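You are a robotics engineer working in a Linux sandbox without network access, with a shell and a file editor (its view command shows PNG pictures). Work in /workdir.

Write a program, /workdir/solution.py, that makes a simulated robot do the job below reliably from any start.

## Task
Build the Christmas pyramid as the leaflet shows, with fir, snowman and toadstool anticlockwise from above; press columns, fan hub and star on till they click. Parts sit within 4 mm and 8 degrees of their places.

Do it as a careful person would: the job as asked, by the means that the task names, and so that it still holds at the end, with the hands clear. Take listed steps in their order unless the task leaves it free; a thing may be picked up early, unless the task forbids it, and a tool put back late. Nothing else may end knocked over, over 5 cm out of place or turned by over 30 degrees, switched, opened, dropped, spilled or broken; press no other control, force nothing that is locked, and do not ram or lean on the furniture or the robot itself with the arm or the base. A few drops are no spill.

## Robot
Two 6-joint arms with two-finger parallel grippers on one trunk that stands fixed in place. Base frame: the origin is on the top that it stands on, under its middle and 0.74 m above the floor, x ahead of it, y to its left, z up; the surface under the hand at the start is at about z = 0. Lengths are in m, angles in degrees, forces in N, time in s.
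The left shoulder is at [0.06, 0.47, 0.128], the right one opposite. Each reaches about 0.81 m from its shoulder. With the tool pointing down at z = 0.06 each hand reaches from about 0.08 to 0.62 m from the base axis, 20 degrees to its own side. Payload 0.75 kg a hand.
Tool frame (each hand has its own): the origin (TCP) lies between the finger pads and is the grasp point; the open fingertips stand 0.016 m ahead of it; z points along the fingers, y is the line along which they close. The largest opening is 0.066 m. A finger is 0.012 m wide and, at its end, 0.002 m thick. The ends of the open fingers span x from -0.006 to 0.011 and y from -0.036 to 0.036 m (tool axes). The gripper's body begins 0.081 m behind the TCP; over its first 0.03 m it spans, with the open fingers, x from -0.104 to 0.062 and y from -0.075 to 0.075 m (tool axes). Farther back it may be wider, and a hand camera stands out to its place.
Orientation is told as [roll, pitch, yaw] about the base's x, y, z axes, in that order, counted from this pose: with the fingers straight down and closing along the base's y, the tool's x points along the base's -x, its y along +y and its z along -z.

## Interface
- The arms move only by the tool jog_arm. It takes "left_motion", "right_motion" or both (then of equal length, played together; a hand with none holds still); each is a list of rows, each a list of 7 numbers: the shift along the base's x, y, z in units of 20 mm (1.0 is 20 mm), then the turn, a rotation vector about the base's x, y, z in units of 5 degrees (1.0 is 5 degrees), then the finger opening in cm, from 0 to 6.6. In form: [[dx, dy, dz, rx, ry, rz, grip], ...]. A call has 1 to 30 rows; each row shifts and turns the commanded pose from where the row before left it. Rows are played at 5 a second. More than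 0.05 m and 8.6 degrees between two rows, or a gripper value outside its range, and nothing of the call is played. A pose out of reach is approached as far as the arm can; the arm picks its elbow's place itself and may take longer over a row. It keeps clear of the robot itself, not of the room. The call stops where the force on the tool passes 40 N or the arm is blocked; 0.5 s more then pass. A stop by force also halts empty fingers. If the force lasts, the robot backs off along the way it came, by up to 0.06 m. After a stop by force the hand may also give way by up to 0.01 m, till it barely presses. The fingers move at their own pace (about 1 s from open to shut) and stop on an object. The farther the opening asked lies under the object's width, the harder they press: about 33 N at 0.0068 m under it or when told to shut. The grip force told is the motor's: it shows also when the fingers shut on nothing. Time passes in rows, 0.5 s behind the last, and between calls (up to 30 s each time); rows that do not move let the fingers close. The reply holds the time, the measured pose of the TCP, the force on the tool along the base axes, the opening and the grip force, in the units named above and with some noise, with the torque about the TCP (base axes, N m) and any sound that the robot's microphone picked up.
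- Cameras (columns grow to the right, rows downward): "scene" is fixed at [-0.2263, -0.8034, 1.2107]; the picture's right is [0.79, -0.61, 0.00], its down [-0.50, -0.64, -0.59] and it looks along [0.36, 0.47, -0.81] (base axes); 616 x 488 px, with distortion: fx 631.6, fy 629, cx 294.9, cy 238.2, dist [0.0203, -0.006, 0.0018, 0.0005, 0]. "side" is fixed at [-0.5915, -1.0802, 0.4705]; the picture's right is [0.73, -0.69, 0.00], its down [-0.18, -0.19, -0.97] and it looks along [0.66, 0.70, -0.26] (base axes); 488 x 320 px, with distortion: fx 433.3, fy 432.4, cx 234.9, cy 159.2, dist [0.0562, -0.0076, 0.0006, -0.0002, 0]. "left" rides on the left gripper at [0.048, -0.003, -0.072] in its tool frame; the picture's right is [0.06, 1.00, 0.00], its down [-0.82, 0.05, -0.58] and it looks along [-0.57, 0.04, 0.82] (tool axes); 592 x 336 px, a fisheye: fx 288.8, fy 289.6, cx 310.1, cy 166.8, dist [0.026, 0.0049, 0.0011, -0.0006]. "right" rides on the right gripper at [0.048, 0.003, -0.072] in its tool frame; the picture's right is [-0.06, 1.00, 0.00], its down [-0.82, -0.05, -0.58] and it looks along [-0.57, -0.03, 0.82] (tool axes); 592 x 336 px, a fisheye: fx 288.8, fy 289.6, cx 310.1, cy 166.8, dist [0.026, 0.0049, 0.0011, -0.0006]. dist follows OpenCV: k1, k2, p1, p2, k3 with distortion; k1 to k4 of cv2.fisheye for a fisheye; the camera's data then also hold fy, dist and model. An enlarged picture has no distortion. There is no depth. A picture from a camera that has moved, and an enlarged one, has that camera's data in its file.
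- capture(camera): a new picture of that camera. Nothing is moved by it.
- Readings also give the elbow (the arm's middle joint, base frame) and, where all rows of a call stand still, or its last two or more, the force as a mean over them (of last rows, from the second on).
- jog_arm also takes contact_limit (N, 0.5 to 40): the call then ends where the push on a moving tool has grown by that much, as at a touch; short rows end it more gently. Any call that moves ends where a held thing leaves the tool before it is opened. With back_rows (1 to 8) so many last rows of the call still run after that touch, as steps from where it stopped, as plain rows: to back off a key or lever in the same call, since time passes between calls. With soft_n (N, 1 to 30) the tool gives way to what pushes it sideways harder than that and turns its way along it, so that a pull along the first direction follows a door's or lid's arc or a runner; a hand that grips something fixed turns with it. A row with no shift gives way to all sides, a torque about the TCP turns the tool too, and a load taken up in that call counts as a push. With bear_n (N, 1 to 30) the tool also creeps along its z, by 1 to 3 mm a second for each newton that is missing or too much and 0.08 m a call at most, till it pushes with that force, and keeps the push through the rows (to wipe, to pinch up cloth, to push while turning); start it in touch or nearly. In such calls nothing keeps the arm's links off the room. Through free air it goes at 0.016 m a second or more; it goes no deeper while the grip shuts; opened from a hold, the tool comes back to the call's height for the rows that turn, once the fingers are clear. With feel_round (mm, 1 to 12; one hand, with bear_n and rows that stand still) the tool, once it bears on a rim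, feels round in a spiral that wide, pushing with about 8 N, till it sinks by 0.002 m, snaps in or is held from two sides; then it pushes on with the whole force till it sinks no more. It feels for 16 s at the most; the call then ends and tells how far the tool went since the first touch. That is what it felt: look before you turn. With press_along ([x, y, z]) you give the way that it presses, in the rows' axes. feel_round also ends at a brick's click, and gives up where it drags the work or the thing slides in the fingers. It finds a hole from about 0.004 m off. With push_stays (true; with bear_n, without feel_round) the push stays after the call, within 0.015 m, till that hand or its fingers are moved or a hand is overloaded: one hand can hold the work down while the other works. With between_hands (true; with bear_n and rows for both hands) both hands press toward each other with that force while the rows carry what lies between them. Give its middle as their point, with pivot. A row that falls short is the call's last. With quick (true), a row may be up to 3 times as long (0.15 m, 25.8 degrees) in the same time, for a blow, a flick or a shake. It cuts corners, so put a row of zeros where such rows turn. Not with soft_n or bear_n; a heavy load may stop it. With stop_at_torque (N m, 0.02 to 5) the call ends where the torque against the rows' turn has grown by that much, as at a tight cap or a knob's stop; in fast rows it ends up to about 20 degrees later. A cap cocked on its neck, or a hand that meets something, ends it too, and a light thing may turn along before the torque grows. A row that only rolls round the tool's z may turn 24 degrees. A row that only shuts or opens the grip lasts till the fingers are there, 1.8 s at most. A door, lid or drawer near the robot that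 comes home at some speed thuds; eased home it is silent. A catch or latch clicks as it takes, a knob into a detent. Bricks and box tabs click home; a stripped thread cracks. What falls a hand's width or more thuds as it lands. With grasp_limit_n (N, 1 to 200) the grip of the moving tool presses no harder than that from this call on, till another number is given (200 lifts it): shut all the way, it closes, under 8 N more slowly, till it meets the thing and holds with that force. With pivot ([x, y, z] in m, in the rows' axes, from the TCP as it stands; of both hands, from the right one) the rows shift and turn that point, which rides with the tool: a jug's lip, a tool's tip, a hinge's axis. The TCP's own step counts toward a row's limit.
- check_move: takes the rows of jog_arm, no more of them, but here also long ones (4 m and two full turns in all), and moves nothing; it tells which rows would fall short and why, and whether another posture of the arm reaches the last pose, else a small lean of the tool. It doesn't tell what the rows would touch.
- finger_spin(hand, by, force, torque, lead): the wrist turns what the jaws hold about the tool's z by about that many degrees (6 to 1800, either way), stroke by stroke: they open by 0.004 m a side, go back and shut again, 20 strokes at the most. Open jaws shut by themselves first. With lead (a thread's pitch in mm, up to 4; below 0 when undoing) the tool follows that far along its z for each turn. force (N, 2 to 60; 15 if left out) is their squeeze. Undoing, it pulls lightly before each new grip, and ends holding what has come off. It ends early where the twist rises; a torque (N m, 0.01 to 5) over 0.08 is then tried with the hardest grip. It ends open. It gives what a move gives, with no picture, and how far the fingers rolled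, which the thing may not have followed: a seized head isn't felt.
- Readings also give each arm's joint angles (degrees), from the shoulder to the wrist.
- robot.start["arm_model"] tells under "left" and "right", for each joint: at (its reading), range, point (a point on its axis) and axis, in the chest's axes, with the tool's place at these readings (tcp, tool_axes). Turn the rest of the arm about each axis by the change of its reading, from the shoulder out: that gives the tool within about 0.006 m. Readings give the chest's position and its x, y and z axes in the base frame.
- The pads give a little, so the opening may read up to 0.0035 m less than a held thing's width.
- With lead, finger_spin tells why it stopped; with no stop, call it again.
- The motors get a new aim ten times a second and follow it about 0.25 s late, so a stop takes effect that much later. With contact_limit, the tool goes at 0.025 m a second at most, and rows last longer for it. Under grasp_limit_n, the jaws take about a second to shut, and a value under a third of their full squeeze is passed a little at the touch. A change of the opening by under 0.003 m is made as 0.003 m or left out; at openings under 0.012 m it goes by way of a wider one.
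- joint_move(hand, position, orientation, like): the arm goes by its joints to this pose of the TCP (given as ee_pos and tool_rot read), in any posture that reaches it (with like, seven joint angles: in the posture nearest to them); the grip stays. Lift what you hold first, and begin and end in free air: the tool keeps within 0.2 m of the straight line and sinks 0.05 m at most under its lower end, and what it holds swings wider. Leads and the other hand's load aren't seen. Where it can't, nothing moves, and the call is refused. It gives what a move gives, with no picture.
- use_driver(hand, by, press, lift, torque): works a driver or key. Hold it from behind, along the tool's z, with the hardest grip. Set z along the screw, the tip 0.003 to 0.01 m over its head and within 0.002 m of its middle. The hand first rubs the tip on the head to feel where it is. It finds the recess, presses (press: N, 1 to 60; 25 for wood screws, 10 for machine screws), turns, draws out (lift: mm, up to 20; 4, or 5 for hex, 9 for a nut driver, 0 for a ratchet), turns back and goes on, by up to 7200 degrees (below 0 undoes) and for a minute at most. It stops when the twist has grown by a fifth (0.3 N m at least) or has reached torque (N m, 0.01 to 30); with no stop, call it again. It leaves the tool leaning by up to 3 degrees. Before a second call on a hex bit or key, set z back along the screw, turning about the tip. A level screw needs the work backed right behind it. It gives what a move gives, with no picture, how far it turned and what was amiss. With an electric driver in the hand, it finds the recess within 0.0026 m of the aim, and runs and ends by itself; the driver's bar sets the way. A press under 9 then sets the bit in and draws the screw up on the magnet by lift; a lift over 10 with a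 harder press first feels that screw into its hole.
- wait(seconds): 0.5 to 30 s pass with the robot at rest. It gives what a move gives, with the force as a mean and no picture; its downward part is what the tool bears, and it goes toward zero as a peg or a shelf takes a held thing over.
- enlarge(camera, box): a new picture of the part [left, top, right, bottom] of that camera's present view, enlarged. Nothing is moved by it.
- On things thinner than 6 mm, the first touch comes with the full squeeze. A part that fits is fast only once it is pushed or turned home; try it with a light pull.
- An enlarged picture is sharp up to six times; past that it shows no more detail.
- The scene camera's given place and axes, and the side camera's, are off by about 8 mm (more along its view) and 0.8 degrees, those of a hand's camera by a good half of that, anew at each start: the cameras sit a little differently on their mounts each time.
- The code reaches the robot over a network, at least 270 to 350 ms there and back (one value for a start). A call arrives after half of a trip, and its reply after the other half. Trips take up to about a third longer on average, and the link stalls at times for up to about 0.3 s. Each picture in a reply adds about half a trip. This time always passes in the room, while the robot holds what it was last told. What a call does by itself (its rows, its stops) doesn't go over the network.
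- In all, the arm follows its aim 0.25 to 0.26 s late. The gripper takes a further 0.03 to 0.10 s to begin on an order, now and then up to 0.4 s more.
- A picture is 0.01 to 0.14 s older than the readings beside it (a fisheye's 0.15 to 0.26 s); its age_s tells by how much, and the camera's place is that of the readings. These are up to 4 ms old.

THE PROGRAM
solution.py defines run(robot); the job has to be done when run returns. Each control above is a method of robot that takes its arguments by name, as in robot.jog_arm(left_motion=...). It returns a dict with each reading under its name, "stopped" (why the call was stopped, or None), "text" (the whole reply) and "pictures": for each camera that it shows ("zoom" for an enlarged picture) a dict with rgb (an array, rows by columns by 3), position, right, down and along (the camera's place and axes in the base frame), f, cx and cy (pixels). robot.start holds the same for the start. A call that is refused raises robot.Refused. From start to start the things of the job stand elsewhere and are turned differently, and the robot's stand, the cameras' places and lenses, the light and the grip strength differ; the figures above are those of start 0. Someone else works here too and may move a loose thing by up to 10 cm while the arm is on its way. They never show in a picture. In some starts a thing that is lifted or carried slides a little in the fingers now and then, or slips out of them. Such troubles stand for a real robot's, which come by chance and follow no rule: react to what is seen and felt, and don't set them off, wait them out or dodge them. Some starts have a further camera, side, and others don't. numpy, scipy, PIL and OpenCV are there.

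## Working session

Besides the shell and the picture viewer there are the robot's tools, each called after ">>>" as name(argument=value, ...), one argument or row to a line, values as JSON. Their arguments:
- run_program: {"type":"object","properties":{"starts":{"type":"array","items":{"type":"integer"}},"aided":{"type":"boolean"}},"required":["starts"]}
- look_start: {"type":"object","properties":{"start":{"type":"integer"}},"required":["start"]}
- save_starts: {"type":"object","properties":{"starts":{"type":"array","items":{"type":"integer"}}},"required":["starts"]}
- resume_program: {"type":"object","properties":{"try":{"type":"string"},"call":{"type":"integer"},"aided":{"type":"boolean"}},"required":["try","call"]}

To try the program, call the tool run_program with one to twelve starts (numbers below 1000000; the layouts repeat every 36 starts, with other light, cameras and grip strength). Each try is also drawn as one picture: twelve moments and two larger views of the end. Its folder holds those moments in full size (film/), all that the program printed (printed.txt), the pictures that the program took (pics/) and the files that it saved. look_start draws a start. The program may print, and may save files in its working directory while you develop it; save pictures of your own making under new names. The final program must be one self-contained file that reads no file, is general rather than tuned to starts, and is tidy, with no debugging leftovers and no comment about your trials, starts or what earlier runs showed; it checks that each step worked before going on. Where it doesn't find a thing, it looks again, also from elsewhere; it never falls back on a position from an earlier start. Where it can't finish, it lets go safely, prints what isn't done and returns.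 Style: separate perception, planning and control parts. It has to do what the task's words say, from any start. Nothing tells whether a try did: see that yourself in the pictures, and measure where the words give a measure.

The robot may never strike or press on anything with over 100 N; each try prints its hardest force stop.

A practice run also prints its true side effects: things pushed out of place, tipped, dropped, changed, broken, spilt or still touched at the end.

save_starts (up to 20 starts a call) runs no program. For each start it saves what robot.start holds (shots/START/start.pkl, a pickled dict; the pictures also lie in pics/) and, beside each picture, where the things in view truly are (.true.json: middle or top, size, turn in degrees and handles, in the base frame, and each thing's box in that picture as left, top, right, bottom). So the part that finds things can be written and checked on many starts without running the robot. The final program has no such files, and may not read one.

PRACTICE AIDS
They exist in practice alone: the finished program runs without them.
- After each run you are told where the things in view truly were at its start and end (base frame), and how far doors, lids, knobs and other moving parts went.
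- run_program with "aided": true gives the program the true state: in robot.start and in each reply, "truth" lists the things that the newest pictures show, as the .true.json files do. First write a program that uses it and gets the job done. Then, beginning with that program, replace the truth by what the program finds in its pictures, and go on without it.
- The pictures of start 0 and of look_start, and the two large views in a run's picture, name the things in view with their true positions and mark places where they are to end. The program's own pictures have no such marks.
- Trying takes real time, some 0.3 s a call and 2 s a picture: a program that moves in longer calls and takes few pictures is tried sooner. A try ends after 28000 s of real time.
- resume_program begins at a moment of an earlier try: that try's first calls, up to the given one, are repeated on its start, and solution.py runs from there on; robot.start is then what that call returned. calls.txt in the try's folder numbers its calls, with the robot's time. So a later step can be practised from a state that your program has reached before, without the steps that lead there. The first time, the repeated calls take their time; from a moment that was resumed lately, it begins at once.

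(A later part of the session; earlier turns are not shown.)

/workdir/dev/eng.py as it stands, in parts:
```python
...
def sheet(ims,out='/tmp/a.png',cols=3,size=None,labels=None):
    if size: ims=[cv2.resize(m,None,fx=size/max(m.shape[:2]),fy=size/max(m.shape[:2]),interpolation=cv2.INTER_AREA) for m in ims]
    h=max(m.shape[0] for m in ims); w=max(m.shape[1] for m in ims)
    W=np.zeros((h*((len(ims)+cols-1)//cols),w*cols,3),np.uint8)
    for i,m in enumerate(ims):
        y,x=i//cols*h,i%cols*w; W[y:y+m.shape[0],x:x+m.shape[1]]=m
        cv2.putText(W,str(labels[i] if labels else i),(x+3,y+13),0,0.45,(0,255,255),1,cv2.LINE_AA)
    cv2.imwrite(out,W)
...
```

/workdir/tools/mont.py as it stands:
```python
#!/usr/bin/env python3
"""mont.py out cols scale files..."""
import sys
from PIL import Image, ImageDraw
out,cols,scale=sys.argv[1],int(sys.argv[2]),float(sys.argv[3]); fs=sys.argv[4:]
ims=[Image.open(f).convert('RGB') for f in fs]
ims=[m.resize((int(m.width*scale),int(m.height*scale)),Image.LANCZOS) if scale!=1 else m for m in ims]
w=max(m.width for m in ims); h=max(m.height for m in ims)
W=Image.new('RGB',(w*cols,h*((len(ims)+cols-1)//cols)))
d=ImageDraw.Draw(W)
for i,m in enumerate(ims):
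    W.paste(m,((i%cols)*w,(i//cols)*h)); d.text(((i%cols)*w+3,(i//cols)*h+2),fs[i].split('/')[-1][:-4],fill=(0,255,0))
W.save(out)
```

```bash
cd /workdir; cat dev/eng.py dev/shapefit.py dev/ex.py dev/f_base2.py dev/f_finger.py; cat solution.py
```

```text
import glob,os,pickle,time,sys,json
for _f in sorted(glob.glob('/workdir/src/*.py')):
    exec(compile(open(_f).read(),_f,'exec'),globals())
np.set_printoptions(precision=3,suppress=True,linewidth=170)
def overlay(view,bodies,scenery=(),up=1,crop=False):
    im=np.ascontiguousarray(view.rgb[...,::-1]); im=cv2.resize(im,None,fx=up,fy=up,interpolation=cv2.INTER_CUBIC)
    allp=[]
    for i,(m,p) in enumerate(bodies):
        if p is None: continue
        o=Outline(view,m,p,list(scenery)+[b for j,b in enumerate(bodies) if j!=i and b[1] is not None],most=700)
        for u,pl in zip(o.pixels,o.plain):
            cv2.circle(im,tuple(np.rint(((u+.5)*up-.5)*8).astype(int)),6,(0,255,0) if pl else (255,0,255),-1,cv2.LINE_AA,3)
        allp.append(o.pixels)
    if crop and allp and len(np.vstack(allp)):
        a=np.vstack(allp)*up; c=(a.min(0)+a.max(0))/2; w=max(np.ptp(a,axis=0).max()*0.62,40)
        M=np.array([[crop/2/w,0,-(c[0]-w)*crop/2/w],[0,crop/2/w,-(c[1]-w)*crop/2/w]]); im=cv2.warpAffine(im,M,(crop,crop),flags=cv2.INTER_LINEAR)
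    return im
def sheet(ims,out='/tmp/a.png',cols=3,size=None,labels=None):
    if size: ims=[cv2.resize(m,None,fx=size/max(m.shape[:2]),fy=size/max(m.shape[:2]),interpolation=cv2.INTER_AREA) for m in ims]
    h=max(m.shape[0] for m in ims); w=max(m.shape[1] for m in ims)
    W=np.zeros((h*((len(ims)+cols-1)//cols),w*cols,3),np.uint8)
    for i,m in enumerate(ims):
        y,x=i//cols*h,i%cols*w; W[y:y+m.shape[0],x:x+m.shape[1]]=m
        cv2.putText(W,str(labels[i] if labels else i),(x+3,y+13),0,0.45,(0,255,255),1,cv2.LINE_AA)
    cv2.imwrite(out,W)
def loadpic(path):
    p=json.load(open(path[:-4]+'.json')); p['rgb']=cv2.imread(path)[...,::-1].copy(); return p
from eng import *
def shapefit(make,P,obs,free=None,rounds=4,sig=2.0,reach=1.5*MM,verbose=True):
    """obs: list of dict(view,pose,prior,guess,scenery). P: dict of params (mm)."""
    P=dict(P); free=free or list(P); P0=dict(P)
    for rd in range(rounds):
        cache={}
        def get(arg):
            if arg not in cache:
                meshes=make(P,*arg); V=[np.vstack([m.verts for m in make({**P,k:P[k]+0.01},*arg)]) for k in free]
                V0=np.vstack([m.verts for m in meshes]); cache[arg]=meshes,(np.array(V)-V0)/0.01,np.cumsum([0]+[len(m.verts) for m in meshes])
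            return cache[arg]
        H=np.eye(len(free))/sig**2; g=np.array([(P0[k]-P[k]) for k in free])/sig**2; qs=[]
        wid=max(0.25*MM,reach*0.6**rd)
        for o in obs:
            meshes,dV,off=get(o.get('arg',())); v=o['view']; f=fit_body([v],meshes,o['guess'],o['prior'],o.get('scenery',()),reach=2*wid,start=o['pose'])
            if f.pose is None: qs.append(0); continue
            o['pose']=f.pose; o['fit']=f; qs.append(f.quality)
            ol=Outline(v,meshes,f.pose,o.get('scenery',()),most=1500)
            eye=apply(inverse(f.pose),v.eye); E=np.vstack([m.visible_edges(eye)+k for m,k in zip(meshes,off)])
            e,sh=ol.source; dX=dV[:,E[e,0]]*sh+dV[:,E[e,1]]*(1-sh)
            s=max(1.0,wid*v.scale(f.pose[:3,3])*0.6); pl,me=ol.find_edges(int(2.5*s)+2)
            _,rate=ol.misfit(f.pose); Js=np.einsum('kni,ni->nk',dX@f.pose[:3,:3].T,rate[:,:3])
            votes=me*np.exp(-.5*(pl/s)**2); w=1/(votes.sum(1)+.12)/4
            J=np.c_[Js,rate]; A=J.T@(J*(w*votes.sum(1))[:,None]); b=J.T@(w*(votes*pl).sum(1)); n=len(free)
            A[n:,n:]+=o['prior']; b[n:]-=o['prior']@twist_between(o['guess'],f.pose)
            K=A[:n,n:]@np.linalg.inv(A[n:,n:]); H+=A[:n,:n]-K@A[n:,:n]; g+=b[:n]-K@b[n:]
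        d=np.linalg.solve(H,g)
        for k,x in zip(free,d): P[k]+=x
    sd=np.sqrt(np.diag(np.linalg.inv(H)))
    if verbose:
        print('q',np.round(np.percentile(qs,[0,25,50,100]),2)); print(', '.join(f'{k}={P[k]:.2f}'+(f'(?{s:.1f})' if s>0.15 else '') for k,s in zip(free,sd)))
    return P
"""exploration helpers v2"""
from eng import *
T0=time.time()
def toolpose(r,h): return frame(Rotation.from_euler('xyz',r[h+'_tool_rot'],degrees=True).as_matrix()@TOOL_DOWN,r[h+'_ee_pos'])
def ori(yaw,pitch,roll=0): return rot(EZ*yaw*DEG)@rot(EY*pitch*DEG)@rot(EX*roll*DEG)@TOOL_DOWN
class A:
    def __init__(s,robot,h,log,limit=600):
        s.rb=robot; s.h=h; s.r=robot.start; s.cmd=toolpose(s.r,h); s.grip=6.6; s.log=log; s.limit=limit
        s.ch=Chain(s.r['arm_model'][h],np.array([0,0,0.128])); s.pic=s.r['pictures'][h]; s.mount=inverse(s.cmd)@told_pose(s.pic); s.lens=Lens(s.pic)
    def pose(s): return toolpose(s.r,s.h)
    def ok(s,G): return s.ch.leeway(s.ch.solve(G))>2*DEG
    def rows(s,poses):
        out=[];c=s.cmd
        for G in poses:
            t=twist_between(c,G); out.append([float(x) for x in np.r_[t[:3]/0.02,t[3:]/DEG/5,s.grip]]); c=G
        return out
    def path(s,*Gs):
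        ps=[];c=s.cmd
        for G in Gs:
            a,b=s.ch.solve(c),s.ch.solve(G); t=twist_between(c,G)
            n=int(np.ceil(max(norm(t[:3])/0.03,np.abs(b-a).max()/DEG/5,norm(t[3:])/DEG/5.5,1)))
            ps+=[s.ch.forward(a+(b-a)*k/n) for k in range(1,n+1)]; c=G
        return ps
    def play(s,ps,**k):
        if time.time()-T0>s.limit: raise TimeoutError
        for i in range(0,len(ps),30):
            s.r=s.rb.jog_arm(**{s.h+'_motion':s.rows(ps[i:i+30])},**k); s.cmd=ps[i:i+30][-1]
            if s.r['stopped'] or 'out of reach' in s.r['text']:
                print('STOP',s.r['stopped'],[l for l in s.r['text'].split('\n') if 'out of' in l]); s.cmd=s.pose(); return False
        return True
    def go(s,*Gs,still=1,**k):
        ps=s.path(*Gs); return s.play(ps+ps[-1:]*still,**k)
    def setgrip(s,g,**k): s.grip=g; return s.play([s.cmd],**k)
    def az(s,P): return np.degrees(np.arctan2(P[1]-s.ch.shoulder[1],P[0]-s.ch.shoulder[0]))
    def lookpose(s,P,dist,yaw,pitch,roll=0,up=0):
        R=ori(yaw,pitch,roll); d=R@s.mount[:3,:3]@np.array([0,-np.sin(up*DEG),np.cos(up*DEG)])
        return frame(R,np.asarray(P)-d*dist-R@s.mount[:3,3])
    def lift(s,G,z):
        for k in range(12):
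            U=shifted(G,[0,0,max(0,z-k*0.01-G[2,3])])
            if s.ok(U): return U
        return G
    def park(s): s.go(s.lift(s.cmd,0.25),frame(ori(0,-10),[0.33,s.ch.shoulder[1]*1.06,0.28]))
    def shot(s,P,size,name,**extra):
        C=s.pose()@s.mount; uv=s.lens.project(apply(inverse(C),[P]))[0]; w=min(167,size/norm(C[:3,3]-P)*289/2)
        uv=np.clip(uv,[w,w],[592-w,336-w]); box=[int(max(0,uv[0]-w)),int(max(0,uv[1]-w)),int(min(592,uv[0]+w)),int(min(336,uv[1]+w))]
        z=s.rb.enlarge(camera=s.h,box=box)['pictures']['zoom']
        s.log.append(dict(name=name,hand=s.h,r=s.r,zoom=z,cmd=s.cmd.copy(),P=P,**extra))
    def full(s,name):
        s.log.append(dict(name=name,hand=s.h,r=s.r,zoom=s.rb.capture(camera=s.h)['pictures'][s.h],cmd=s.cmd.copy()))
    def view(s,P,dist,yaw,pitch,size,name,up=0.22,roll=0,off=0):
        G=s.lookpose(P,dist,yaw,pitch,roll,off)
        if not s.ok(G): print('no',name); return
        s.go(s.lift(s.cmd,up),s.lift(G,up),G,still=2); s.shot(np.array(P),size,name)
def truths(robot):
    t={}
    for x in robot.start['truth']: t.setdefault(x['name'].split()[-1],[]).append(np.array(x['centre']))
    return t
from f_base import *
def make(P):
    g=type('P',(),P); h=g.h
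    ms=[lathe([(0,0),(g.R0,0),(g.R,g.hb),(g.R,g.hc),(g.Rt,h),(0,h)],BROWN,sides=64)]
    ms.append(lathe([(0,h),(g.wr,h),(g.wr,g.wh),(0,g.wh)],GOLD))
    ms.append(lathe([(0,g.wh),(g.pr,g.wh),(g.pr,g.ph-g.pc),(g.pt,g.ph),(0,g.ph)],STEEL,sides=16))
    for k in range(3):
        a=k*120*DEG
        ms.append(lathe([(0,h),(g.gr,h),(g.gr,g.gh-g.gc),(g.gt,g.gh),(0,g.gh)],WOOD,at=polar(g.gR,a),sides=16))
        ms.append(lathe([(0,h),(g.dr,h),(g.dr,g.dh),(g.cr,g.dh),(g.cr,g.ch),(g.ci,g.ch),(g.ci,g.dh),(0,g.dh)],[GOLD]*5+[HOLLOW]*2,at=polar(g.cR,a+60*DEG)))
    return ms
P.update(R0=104,hb=2,R=105,hc=14,Rt=101,h=22,wh=25,ph=43,gh=35,dh=24,ch=37.5,dr=17)
L=pickle.load(open('/workdir/runs/008_start0/log.pkl','rb'))
obs=[]; ms=make(P)
pics=[e['zoom'] for e in L if e['name'] in('base','cal')]+[loadpic(f'/workdir/runs/004_start0/pics/{n}_zoom.png') for n in ['007']]+[loadpic('/workdir/runs/002_start0/pics/006_zoom.png')]
for pic in pics:
    v=View(pic,told_pose(pic)); G=upright([.318,-.042,0],0); S,sc=slide_to_match(v,ms,G,0.04)
    f=fit_body([v],ms,G,spread(0.03,5,20),reach=8*MM,start=S)
    if f.quality>0.35: obs.append(dict(view=v,pose=f.pose,guess=G,prior=spread(0.03,5,20)))
print(len(obs),len(pics))
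P=shapefit(make,P,obs,free=[k for k in P if k not in('R',)],rounds=6)
sheet([overlay(o['view'],[(make(P),o['pose'])]) for o in obs[:4]+obs[-2:]],'/tmp/b.png')
from shapefit import *
from ex import *
mounts={}
for h in ['left','right']:
    Ms=[]
    for i in range(20):
        s=pickle.load(open(f'/workdir/shots/{i}/start.pkl','rb')); Ms.append(inverse(toolpose(s,h))@told_pose(s['pictures'][h]))
    mounts[h]=frame(Rotation.from_matrix([m[:3,:3] for m in Ms]).mean().as_matrix(),np.mean([m[:3,3] for m in Ms],0))
L=pickle.load(open('/workdir/runs/008_start0/log.pkl','rb'))
def make(P,gap,h):
    g=type('P',(),P); out=[]
    pl=frame(None,[P[h+k] for k in 'xyz']) if h else np.eye(4)
    for s in (1,-1):
        y=lambda a:s*(gap/2+a)
        out.append(loft([[(g.a0,y(g.y0),g.z0),(g.a1,y(g.y0),g.z1),(g.a1,y(g.t),g.z1),(g.a0,y(g.t),g.z0)],
                         [(g.b0,y(g.y1),-60),(g.b1,y(g.y1),-60),(g.b1,y(g.c),-60),(g.b0,y(g.c),-60)]],BLACK,pl))
    return out
def bump(gap): return [block(-8,29,s*(gap/2+5),s*(gap/2+45),-70,-36,BLACK) for s in (1,-1)]
P=dict(a0=-4.3,a1=5.4,z0=16.7,z1=16.7,t=1.8,b0=-15,b1=26,c=28,y0=0,y1=0.5,leftx=0,lefty=-2.5,leftz=1,rightx=0,righty=-1.5,rightz=0)
obs=[]
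def add(pic,h,gap,own):
    v=View(pic,mounts[h]); ms=make(P,gap,own); pr=spread(1e-5,0.01) if own else spread(0.003,0.1); S=np.eye(4)
    if not own:
        S,_=slide_to_match(v,ms,S,0.008); S=fit_body([v],ms,np.eye(4),pr,reach=3*MM,start=S).pose
    obs.append(dict(view=v,pose=S,guess=np.eye(4),prior=pr,arg=(gap,own),scenery=[(bump(gap),S)]))
oi=Outline.__init__
def init(s,*a,**k):
    oi(s,*a,**k); m=s.plain
    for n in ['points','pixels','across','step','plain']: setattr(s,n,getattr(s,n)[m])
    s.paint=s.paint[:,m]; s.own=s.own[:,m]; s.source=(s.source[0][m],s.source[1][m])
Outline.__init__=init
for e in L:
    if e['name'] in('finger','fingerz') and e['r'][e['hand']+'_finger_gap']>0.005: add(e['zoom'],e['hand'],e['r'][e['hand']+'_finger_gap']*1e3,e['hand'])
n=len(obs)
P=shapefit(make,P,obs,rounds=6,sig=3,reach=3*MM)
for i in range(20):
    s=pickle.load(open(f'/workdir/shots/{i}/start.pkl','rb'))
    for h in mounts: add(s['pictures'][h],h,66.0,'')
P=shapefit(make,P,obs,rounds=5,sig=3,reach=1*MM)
tw=np.array([twist_between(np.eye(4),o['pose'])*[1e3,1e3,1e3,57,57,57] for o in obs])
print(tw[n:n+2],tw[n:].mean(0),tw[n:].std(0))
sheet([overlay(o['view'],[(make(P,*o['arg']),o['pose'])],o['scenery']) for o in [obs[k] for k in (1,5,7,0,4,n+3)]],'/tmp/b.png',size=480)
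import sys; sys.path.insert(0,'/workdir/dev')
from ex import *
def run(robot):
    log=[]
    try: main(robot,log)
    finally: pickle.dump(log,open('log.pkl','wb'))
def main(robot,log):
    R=A(robot,'right',log); L=A(robot,'left',log); t=truths(robot); B=t['base'][0]
    L.park()
    for n,d,s in [('snowman',0.15,0.09),('toadstool',0.15,0.09),('fir',0.15,0.09)]:
        P=t[n][0]; R.view(P,d,R.az(P),-30,s,n)
    P=t['turntable'][0]; R.view(P,0.2,R.az(P),-25,0.19,'turntable')
    P=t['taper'][0]; R.view(P,0.16,R.az(P)-20,-30,0.11,'taper')
    P=t['column'][0]; R.view(P,0.16,R.az(P)-5,-42,0.16,'column')
    P=t['yoke'][0]; R.view(P,0.2,R.az(P),5,0.19,'yoke')
    R.park()
    L.view(B,0.2,L.az(B),-25,0.25,'base')
    L.view(B,0.14,L.az(B),-22,0.08,'base')
    L.view(np.array([0.18,0.16,0.01]),0.14,L.az([0.18,0.16]),-15,0.07,'hub')
    rng=np.random.default_rng(0)
    for a,o in ((L,R),(R,L)):
        o.park()
        a.go(a.lift(a.cmd,0.22),a.lookpose(B,0.3,a.az(B),0,0,12))
        for g in (6.6,4.5,2.5,1.2,0):
            a.setgrip(g); a.play([a.cmd]*2); a.full('finger'); a.shot(a.pose()[:3,3]+a.pose()[:3,2]*0.008,0.035 if g<2 else 0.05 if g<3 else 0.1,'fingerz')
        a.setgrip(6.6)
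        n=0
        for k in range(3000):
            G=a.lookpose(B,rng.uniform(0.22,0.36),a.az(B)+rng.uniform(-110,110),rng.uniform(-25,30),rng.uniform(-25,25),rng.uniform(5,15))
            if G[2,3]>0.16 and 0.17<G[0,3]<0.38 and a.ok(G) and min(p[2,3] for p in a.path(G))>0.15:
                if a.go(G,still=2): a.shot(B,0.25,'cal')
                n+=1
                if n==24: break
        if a is R:
            G=a.lookpose(B,0.26,a.az(B),0,0,12); a.go(G); q=a.ch.solve(G)
            for j,st in enumerate([0.3,0.3,0.4,0.8,0.6,0.8]):
                for k in [6,5,4,3,2,1,0,-6,-5,-4,-3,-2,-1,0]:
                    qq=q.copy(); qq[j]+=k*st*DEG; a.go(a.ch.forward(qq),still=2); a.shot(B,0.25,'hyst',j=j,k=k*st)
```

View /workdir/start0/pics/000_scene.png

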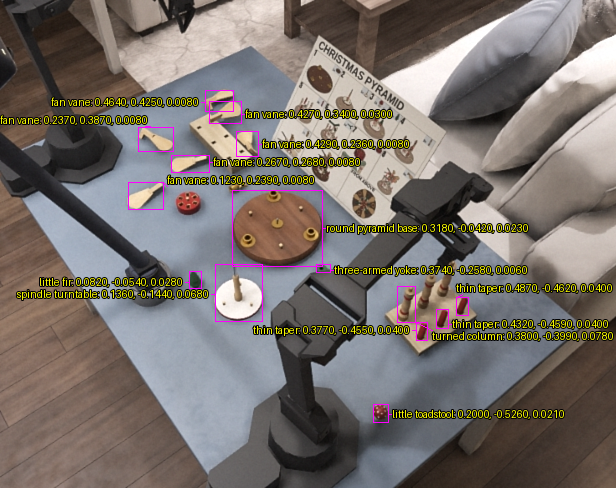

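```bash
cd /workdir; cat dev/f_base.py; ls start0/pics runs/008_start0 runs/002_start0/pics; python -c "
import json;print(json.dumps(json.load(open('shots/0/pics/000_scene.true.json')))[:3000])"
```

```text
from shapefit import *
def make(P):
    g=type('P',(),P); h=g.h
    ms=[lathe([(0,0),(g.R,0),(g.R,g.hc),(g.Rt,h),(0,h)],BROWN,sides=64)]
    ms.append(lathe([(0,h-1),(g.wr,h-1),(g.wr,g.wh),(0,g.wh)],GOLD))
    ms.append(lathe([(0,g.wh),(g.pr,g.wh),(g.pr,g.ph-g.pc),(g.pt,g.ph),(0,g.ph)],STEEL,sides=16))
    for k in range(3):
        a=k*120*DEG
        ms.append(lathe([(0,h),(g.gr,h),(g.gr,g.gh-g.gc),(g.gt,g.gh),(0,g.gh)],WOOD,at=polar(g.gR,a),sides=16))
        ms.append(lathe([(0,h),(g.dr,h),(g.dr,g.dh),(g.cr,g.dh),(g.cr,g.ch),(g.ci,g.ch),(g.ci,g.dh),(0,g.dh)],[GOLD]*5+[HOLLOW]*2,at=polar(g.cR,a+60*DEG)))
    return ms
P=dict(R=105,hc=16,Rt=103,h=20,wr=11.5,wh=23,pr=2.5,ph=45,pc=1,pt=1.5,gr=4,gh=33,gc=1,gt=3,gR=69,dr=16,dh=23,cr=10,ch=38,ci=7.5,cR=86)
if __name__=='__main__':
    obs=[]
    def add(pic,c,yaw,name):
        v=View(pic,told_pose(pic)); ms=make(P); best=None
        for dy in (0,30,60,90):
            G=upright([c[0],c[1],0],(yaw+dy)*DEG); S,sc=slide_to_match(v,ms,G,0.04)
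            f=fit_body([v],ms,G,spread(0.03,5,20),reach=8*MM,start=S)
            if best is None or f.quality>best[0].quality: best=(f,G,dy)
        f,G,dy=best; print(name,dy,round(f.quality,2),f.count,twist_between(G,f.pose)*[1e3,1e3,1e3,57,57,57])
        obs.append(dict(view=v,pose=f.pose,guess=G,prior=spread(0.03,5,20)))
    t=time.time()
    for n in ['003','007']: add(loadpic(f'/workdir/runs/004_start0/pics/{n}_zoom.png'),[.318,-.042],-90,n)
    add(loadpic('/workdir/runs/002_start0/pics/006_zoom.png'),[.318,-.042],-90,'scene')
    L=pickle.load(open('/workdir/runs/007_start2/log.pkl','rb'))
    for i in (8,11,12): add(L[i]['zoom'],[.381,.027],-178,i)
    print(time.time()-t)
    sheet([overlay(o['view'],[(make(P),o['pose'])]) for o in obs])
runs/002_start0/pics:
000_left.json
000_left.png
000_right.json
000_right.png
000_scene.json
000_scene.png
000_side.json
000_side.png
001_zoom.json
001_zoom.png
002_zoom.json
002_zoom.png
003_zoom.json
003_zoom.png
004_zoom.json
004_zoom.png
005_zoom.json
005_zoom.png
006_zoom.json
006_zoom.png
007_zoom.json
007_zoom.png
008_zoom.json
008_zoom.png
009_zoom.json
009_zoom.png

runs/008_start0:
calls.txt
film
film.png
log.pkl
pics
printed.txt
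solution.py

start0/pics:
000_left.json
000_left.png
000_right.json
000_right.png
000_scene.json
000_scene.png
000_side.json
000_side.png
{"time_s": 0.0, "things": [{"name": "round pyramid base", "centre": [0.318, -0.042, 0.023], "size": [0.21, 0.21, 0.045], "yaw": -90.0, "tilt": 0, "foot_top_z": [0.0, 0.045], "box": [232, 190, 322, 266]}, {"name": "spindle turntable", "centre": [0.136, -0.144, 0.068], "size": [0.103, 0.103, 0.135], "yaw": -100.0, "tilt": 0, "foot_top_z": [0.0, 0.135], "box": [215, 264, 262, 321]}, {"name": "little fir", "centre": [0.082, -0.054, 0.028], "size": [0.028, 0.028, 0.055], "yaw": 179.0, "tilt": 0, "foot_top_z": [0.0, 0.055], "box": [189, 271, 201, 288]}, {"name": "little snowman", "centre": [0.164, -0.294, 0.026], "size": [0.027, 0.027, 0.052], "yaw": -10.0, "tilt": 0, "foot_top_z": [0.0, 0.052]}, {"name": "little toadstool", "centre": [0.2, -0.526, 0.021], "size": [0.028, 0.028, 0.041], "yaw": 90.0, "tilt": 0, "foot_top_z": [0.0, 0.041], "box": [373, 404, 388, 422]}, {"name": "thin taper", "centre": [0.377, -0.455, 0.04], "size": [0.014, 0.014, 0.068], "yaw": -94.0, "tilt": 0, "foot_top_z": [0.006, 0.074], "box": [416, 322, 427, 340]}, {"name": "thin taper", "centre": [0.432, -0.459, 0.04], "size": [0.014, 0.014, 0.068], "yaw": -94.0, "tilt": 0, "foot_top_z": [0.006, 0.074], "box": [436, 309, 448, 328]}, {"name": "thin taper", "centre": [0.487, -0.462, 0.04], "size": [0.014, 0.014, 0.068], "yaw": -94.0, "tilt": 0, "foot_top_z": [0.006, 0.074], "box": [456, 297, 468, 315]}, {"name": "three-armed yoke", "centre": [0.374, -0.258, 0.006], "size": [0.143, 0.127, 0.011], "yaw": -94.0, "tilt": 0, "foot_top_z": [0.0, 0.011], "box": [316, 264, 330, 272]}, {"name": "fan vane", "centre": [0.237, 0.387, 0.008], "size": [0.095, 0.04, 0.036], "yaw": -71.0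, "tilt": 40, "foot_top_z": [-0.028, 0.043], "box": [138, 127, 173, 151]}, {"name": "fan vane", "centre": [0.427, 0.34, 0.03], "size": [0.095, 0.04, 0.036], "yaw": 0.0, "tilt": 2, "foot_top_z": [0.011, 0.049], "box": [209, 101, 241, 123]}, {"name": "fan vane", "centre": [0.123, 0.239, 0.008], "size": [0.095, 0.04, 0.036], "yaw": 178.0, "tilt": 40, "foot_top_z": [-0.028, 0.043], "box": [128, 182, 163, 209]}, {"name": "fan vane", "centre": [0.429, 0.236, 0.008], "size": [0.095, 0.04, 0.036], "yaw": 69.0, "tilt": 40, "foot_top_z": [-0.028, 0.043], "box": [236, 131, 258, 156]}, {"name": "fan vane", "centre": [0.267, 0.268, 0.008], "size": [0.095, 0.04, 0.036], "yaw": 153.0, "tilt": 40, "foot_top_z": [-0.028, 0.043], "box": [171, 155, 209, 172]}, {"name": "fan vane", "centre": [0.464, 0.425, 0.008], "size": [0.095, 0.04, 0.036], "yaw": 10.0, "tilt": 40, "foot_top_z": [-0.028, 0.043], "box": [205, 90, 233, 111]}, {"name": "turned column", "centre": [0.38, -0.399, 0.078], "size": [0.022, 0.022, 0.118], "yaw": -94.0, "tilt": 0, "foot_top_z": [0.019, 0.137], "box": [397, 286, 415, 322]}]}
```

```bash
cd /workdir/dev; cat > /tmp/v1.py <<'E'
from eng import *
L=pickle.load(open('/workdir/runs/005_start0/log.pkl','rb'))
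print([(e['name'],e['zoom']['rgb'].shape) for e in L])
sheet([e['zoom']['rgb'][...,::-1] for e in L],'/tmp/a.png',cols=4,size=440,labels=[e['name'] for e in L])
L=pickle.load(open('/workdir/runs/008_start0/log.pkl','rb'))
L=[e for e in L if e['name'] not in ('cal','hyst','finger','fingerz')]
sheet([e['zoom']['rgb'][...,::-1] for e in L],'/tmp/b.png',cols=4,size=440,labels=[e['name'] for e in L])
E
PYTHONPATH=. python /tmp/v1.py; cd ..; python tools/mont.py /tmp/c.png 3 1 runs/002_start0/pics/00[1-5]_zoom.png
```

```text
Traceback (most recent call last):
  File "/tmp/v1.py", line 1, in <module>
    from eng import *
  File "/workdir/dev/eng.py", line 3, in <module>
    exec(compile(open(_f).read(),_f,'exec'),globals())
    ~~~~^^^^^^^^^^^^^^^^^^^^^^^^^^^^^^^^^^^^^^^^^^^^^^
  File "/workdir/src/00_head.py", line 5, in <module>
    import cv2
ModuleNotFoundError: No module named 'cv2'
```

View /tmp/a.png

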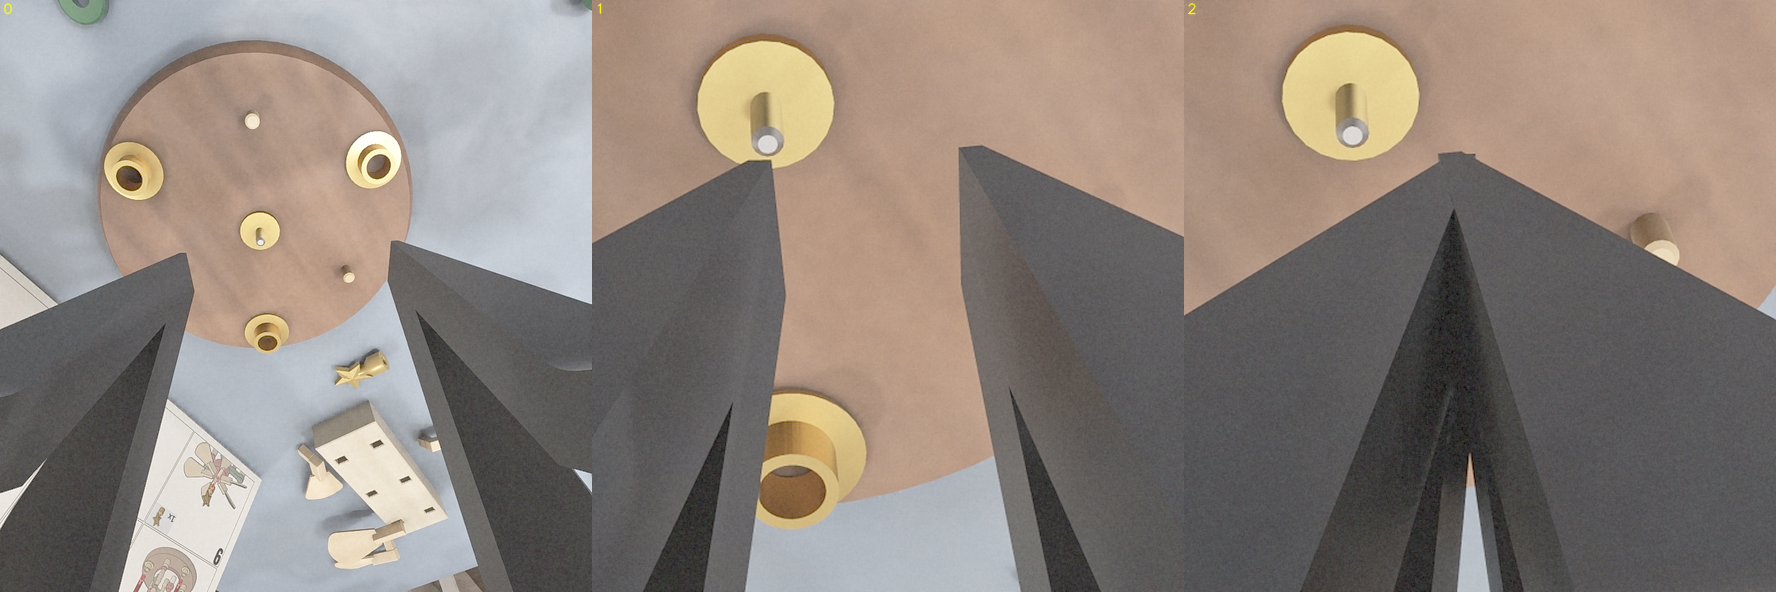

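View /tmp/b.png

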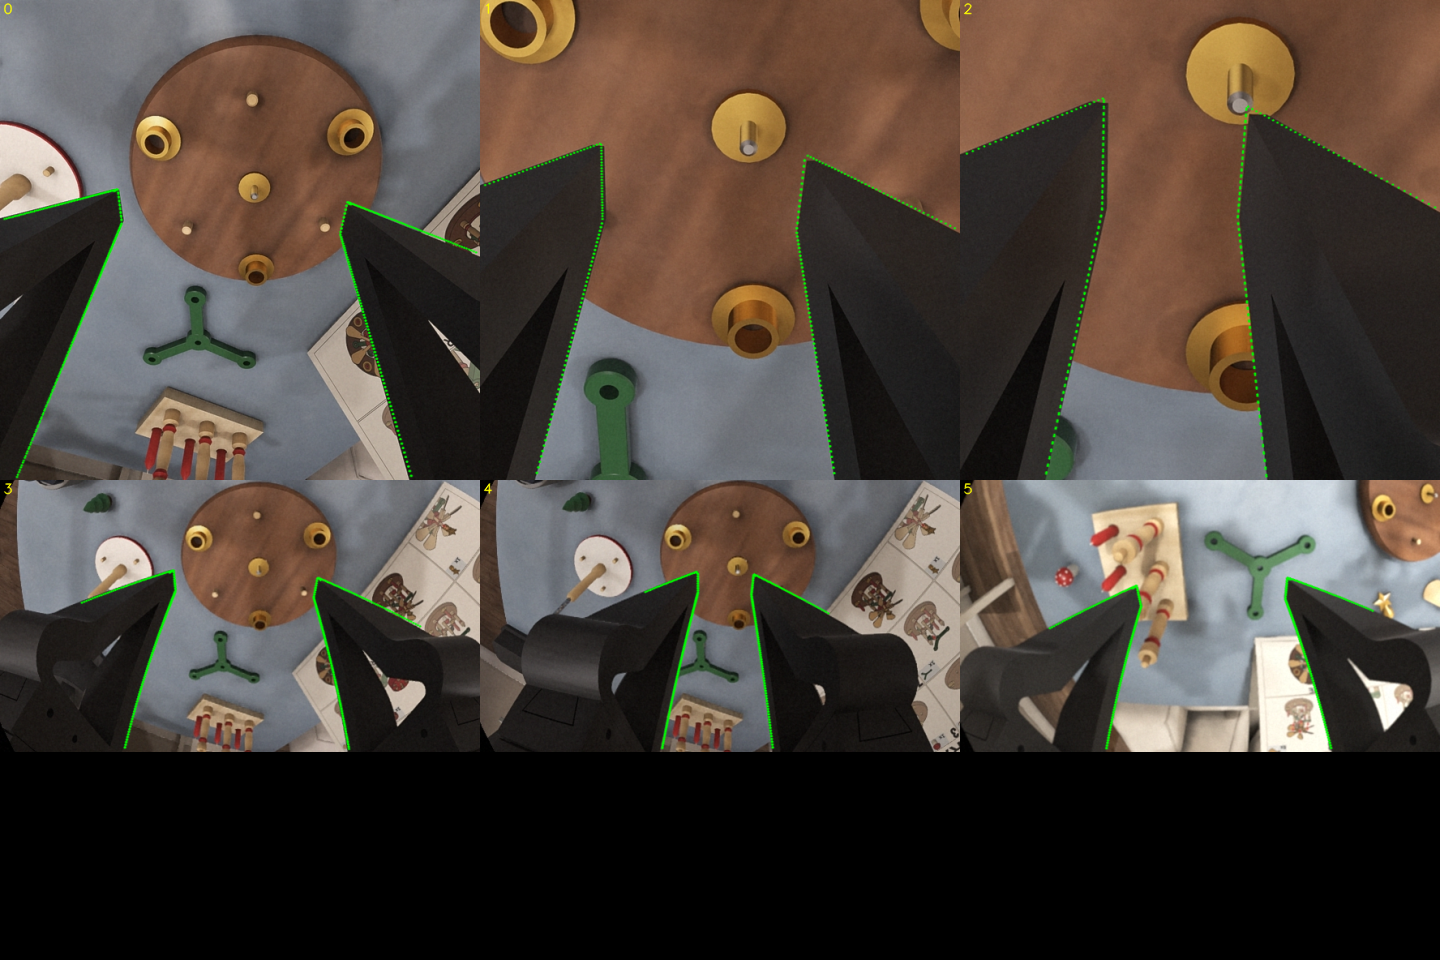

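View /tmp/c.png

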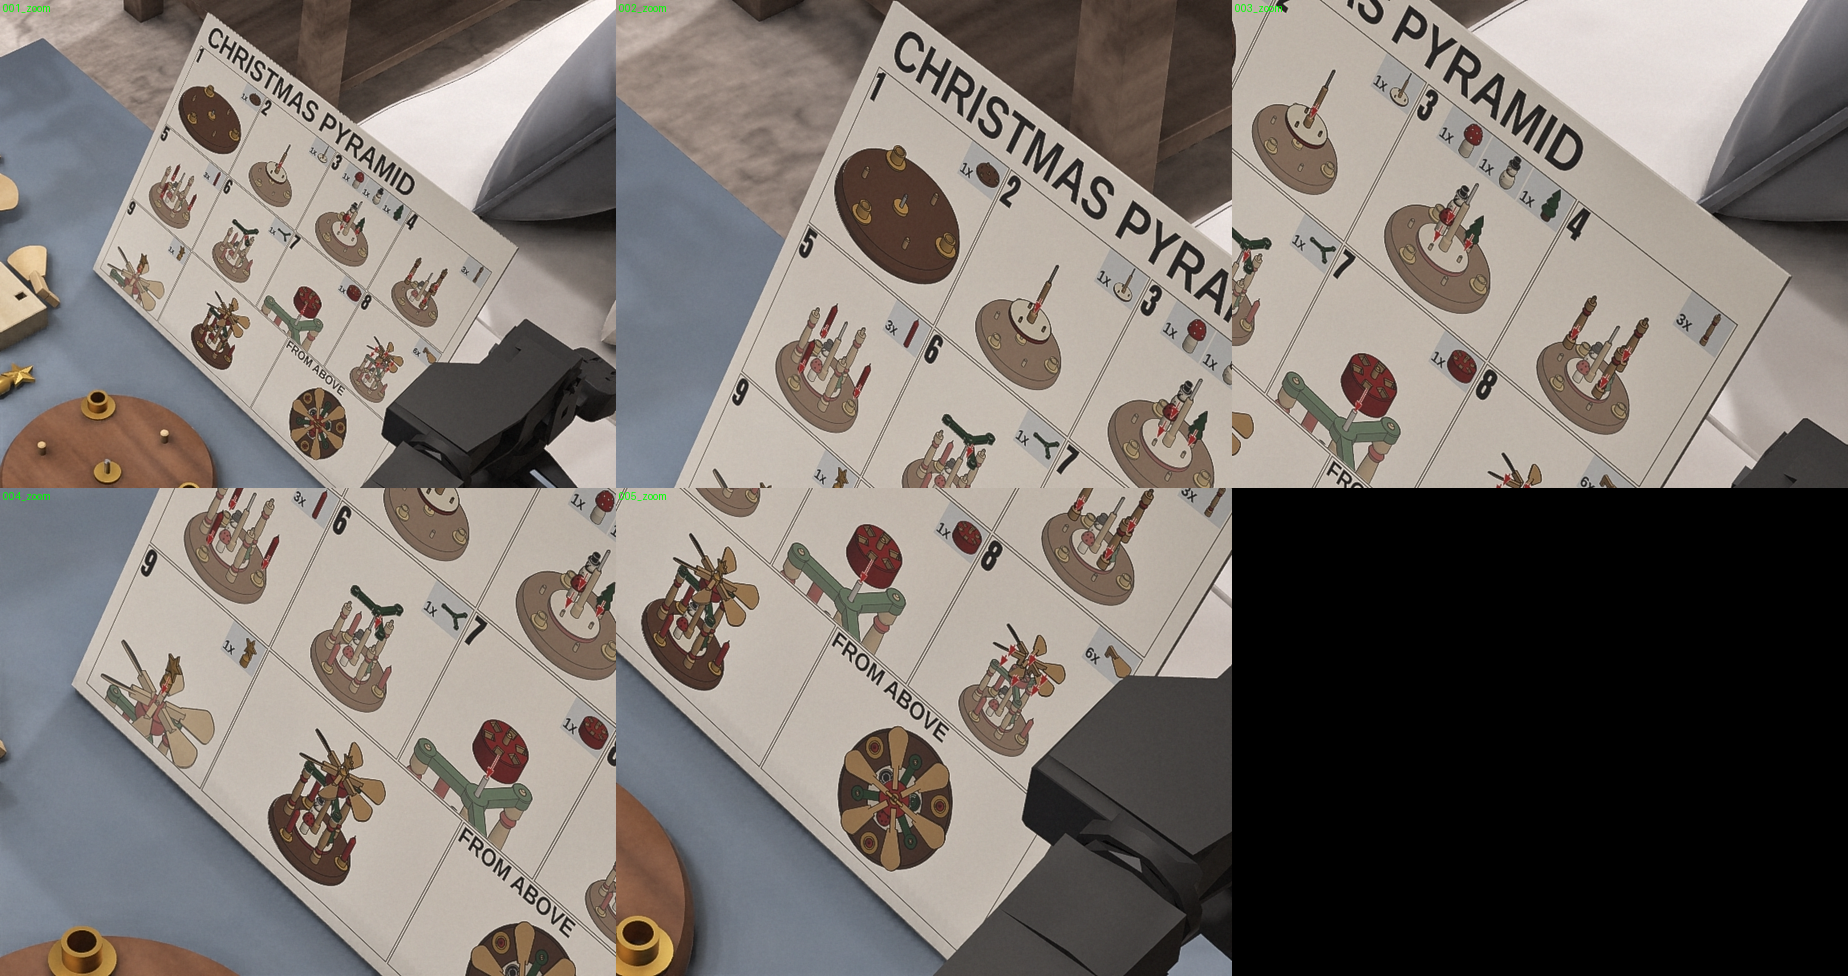

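```bash
cd /workdir/dev; python - < /tmp/v1.py
```

```text
[('snow', (592, 592, 3)), ('toad', (592, 592, 3)), ('yoke', (592, 592, 3)), ('col', (592, 592, 3)), ('taper', (592, 592, 3)), ('vane_r', (592, 592, 3)), ('vane1', (592, 592, 3)), ('vane2', (592, 592, 3)), ('hub', (592, 592, 3)), ('star', (592, 592, 3)), ('turn', (592, 592, 3))]
```

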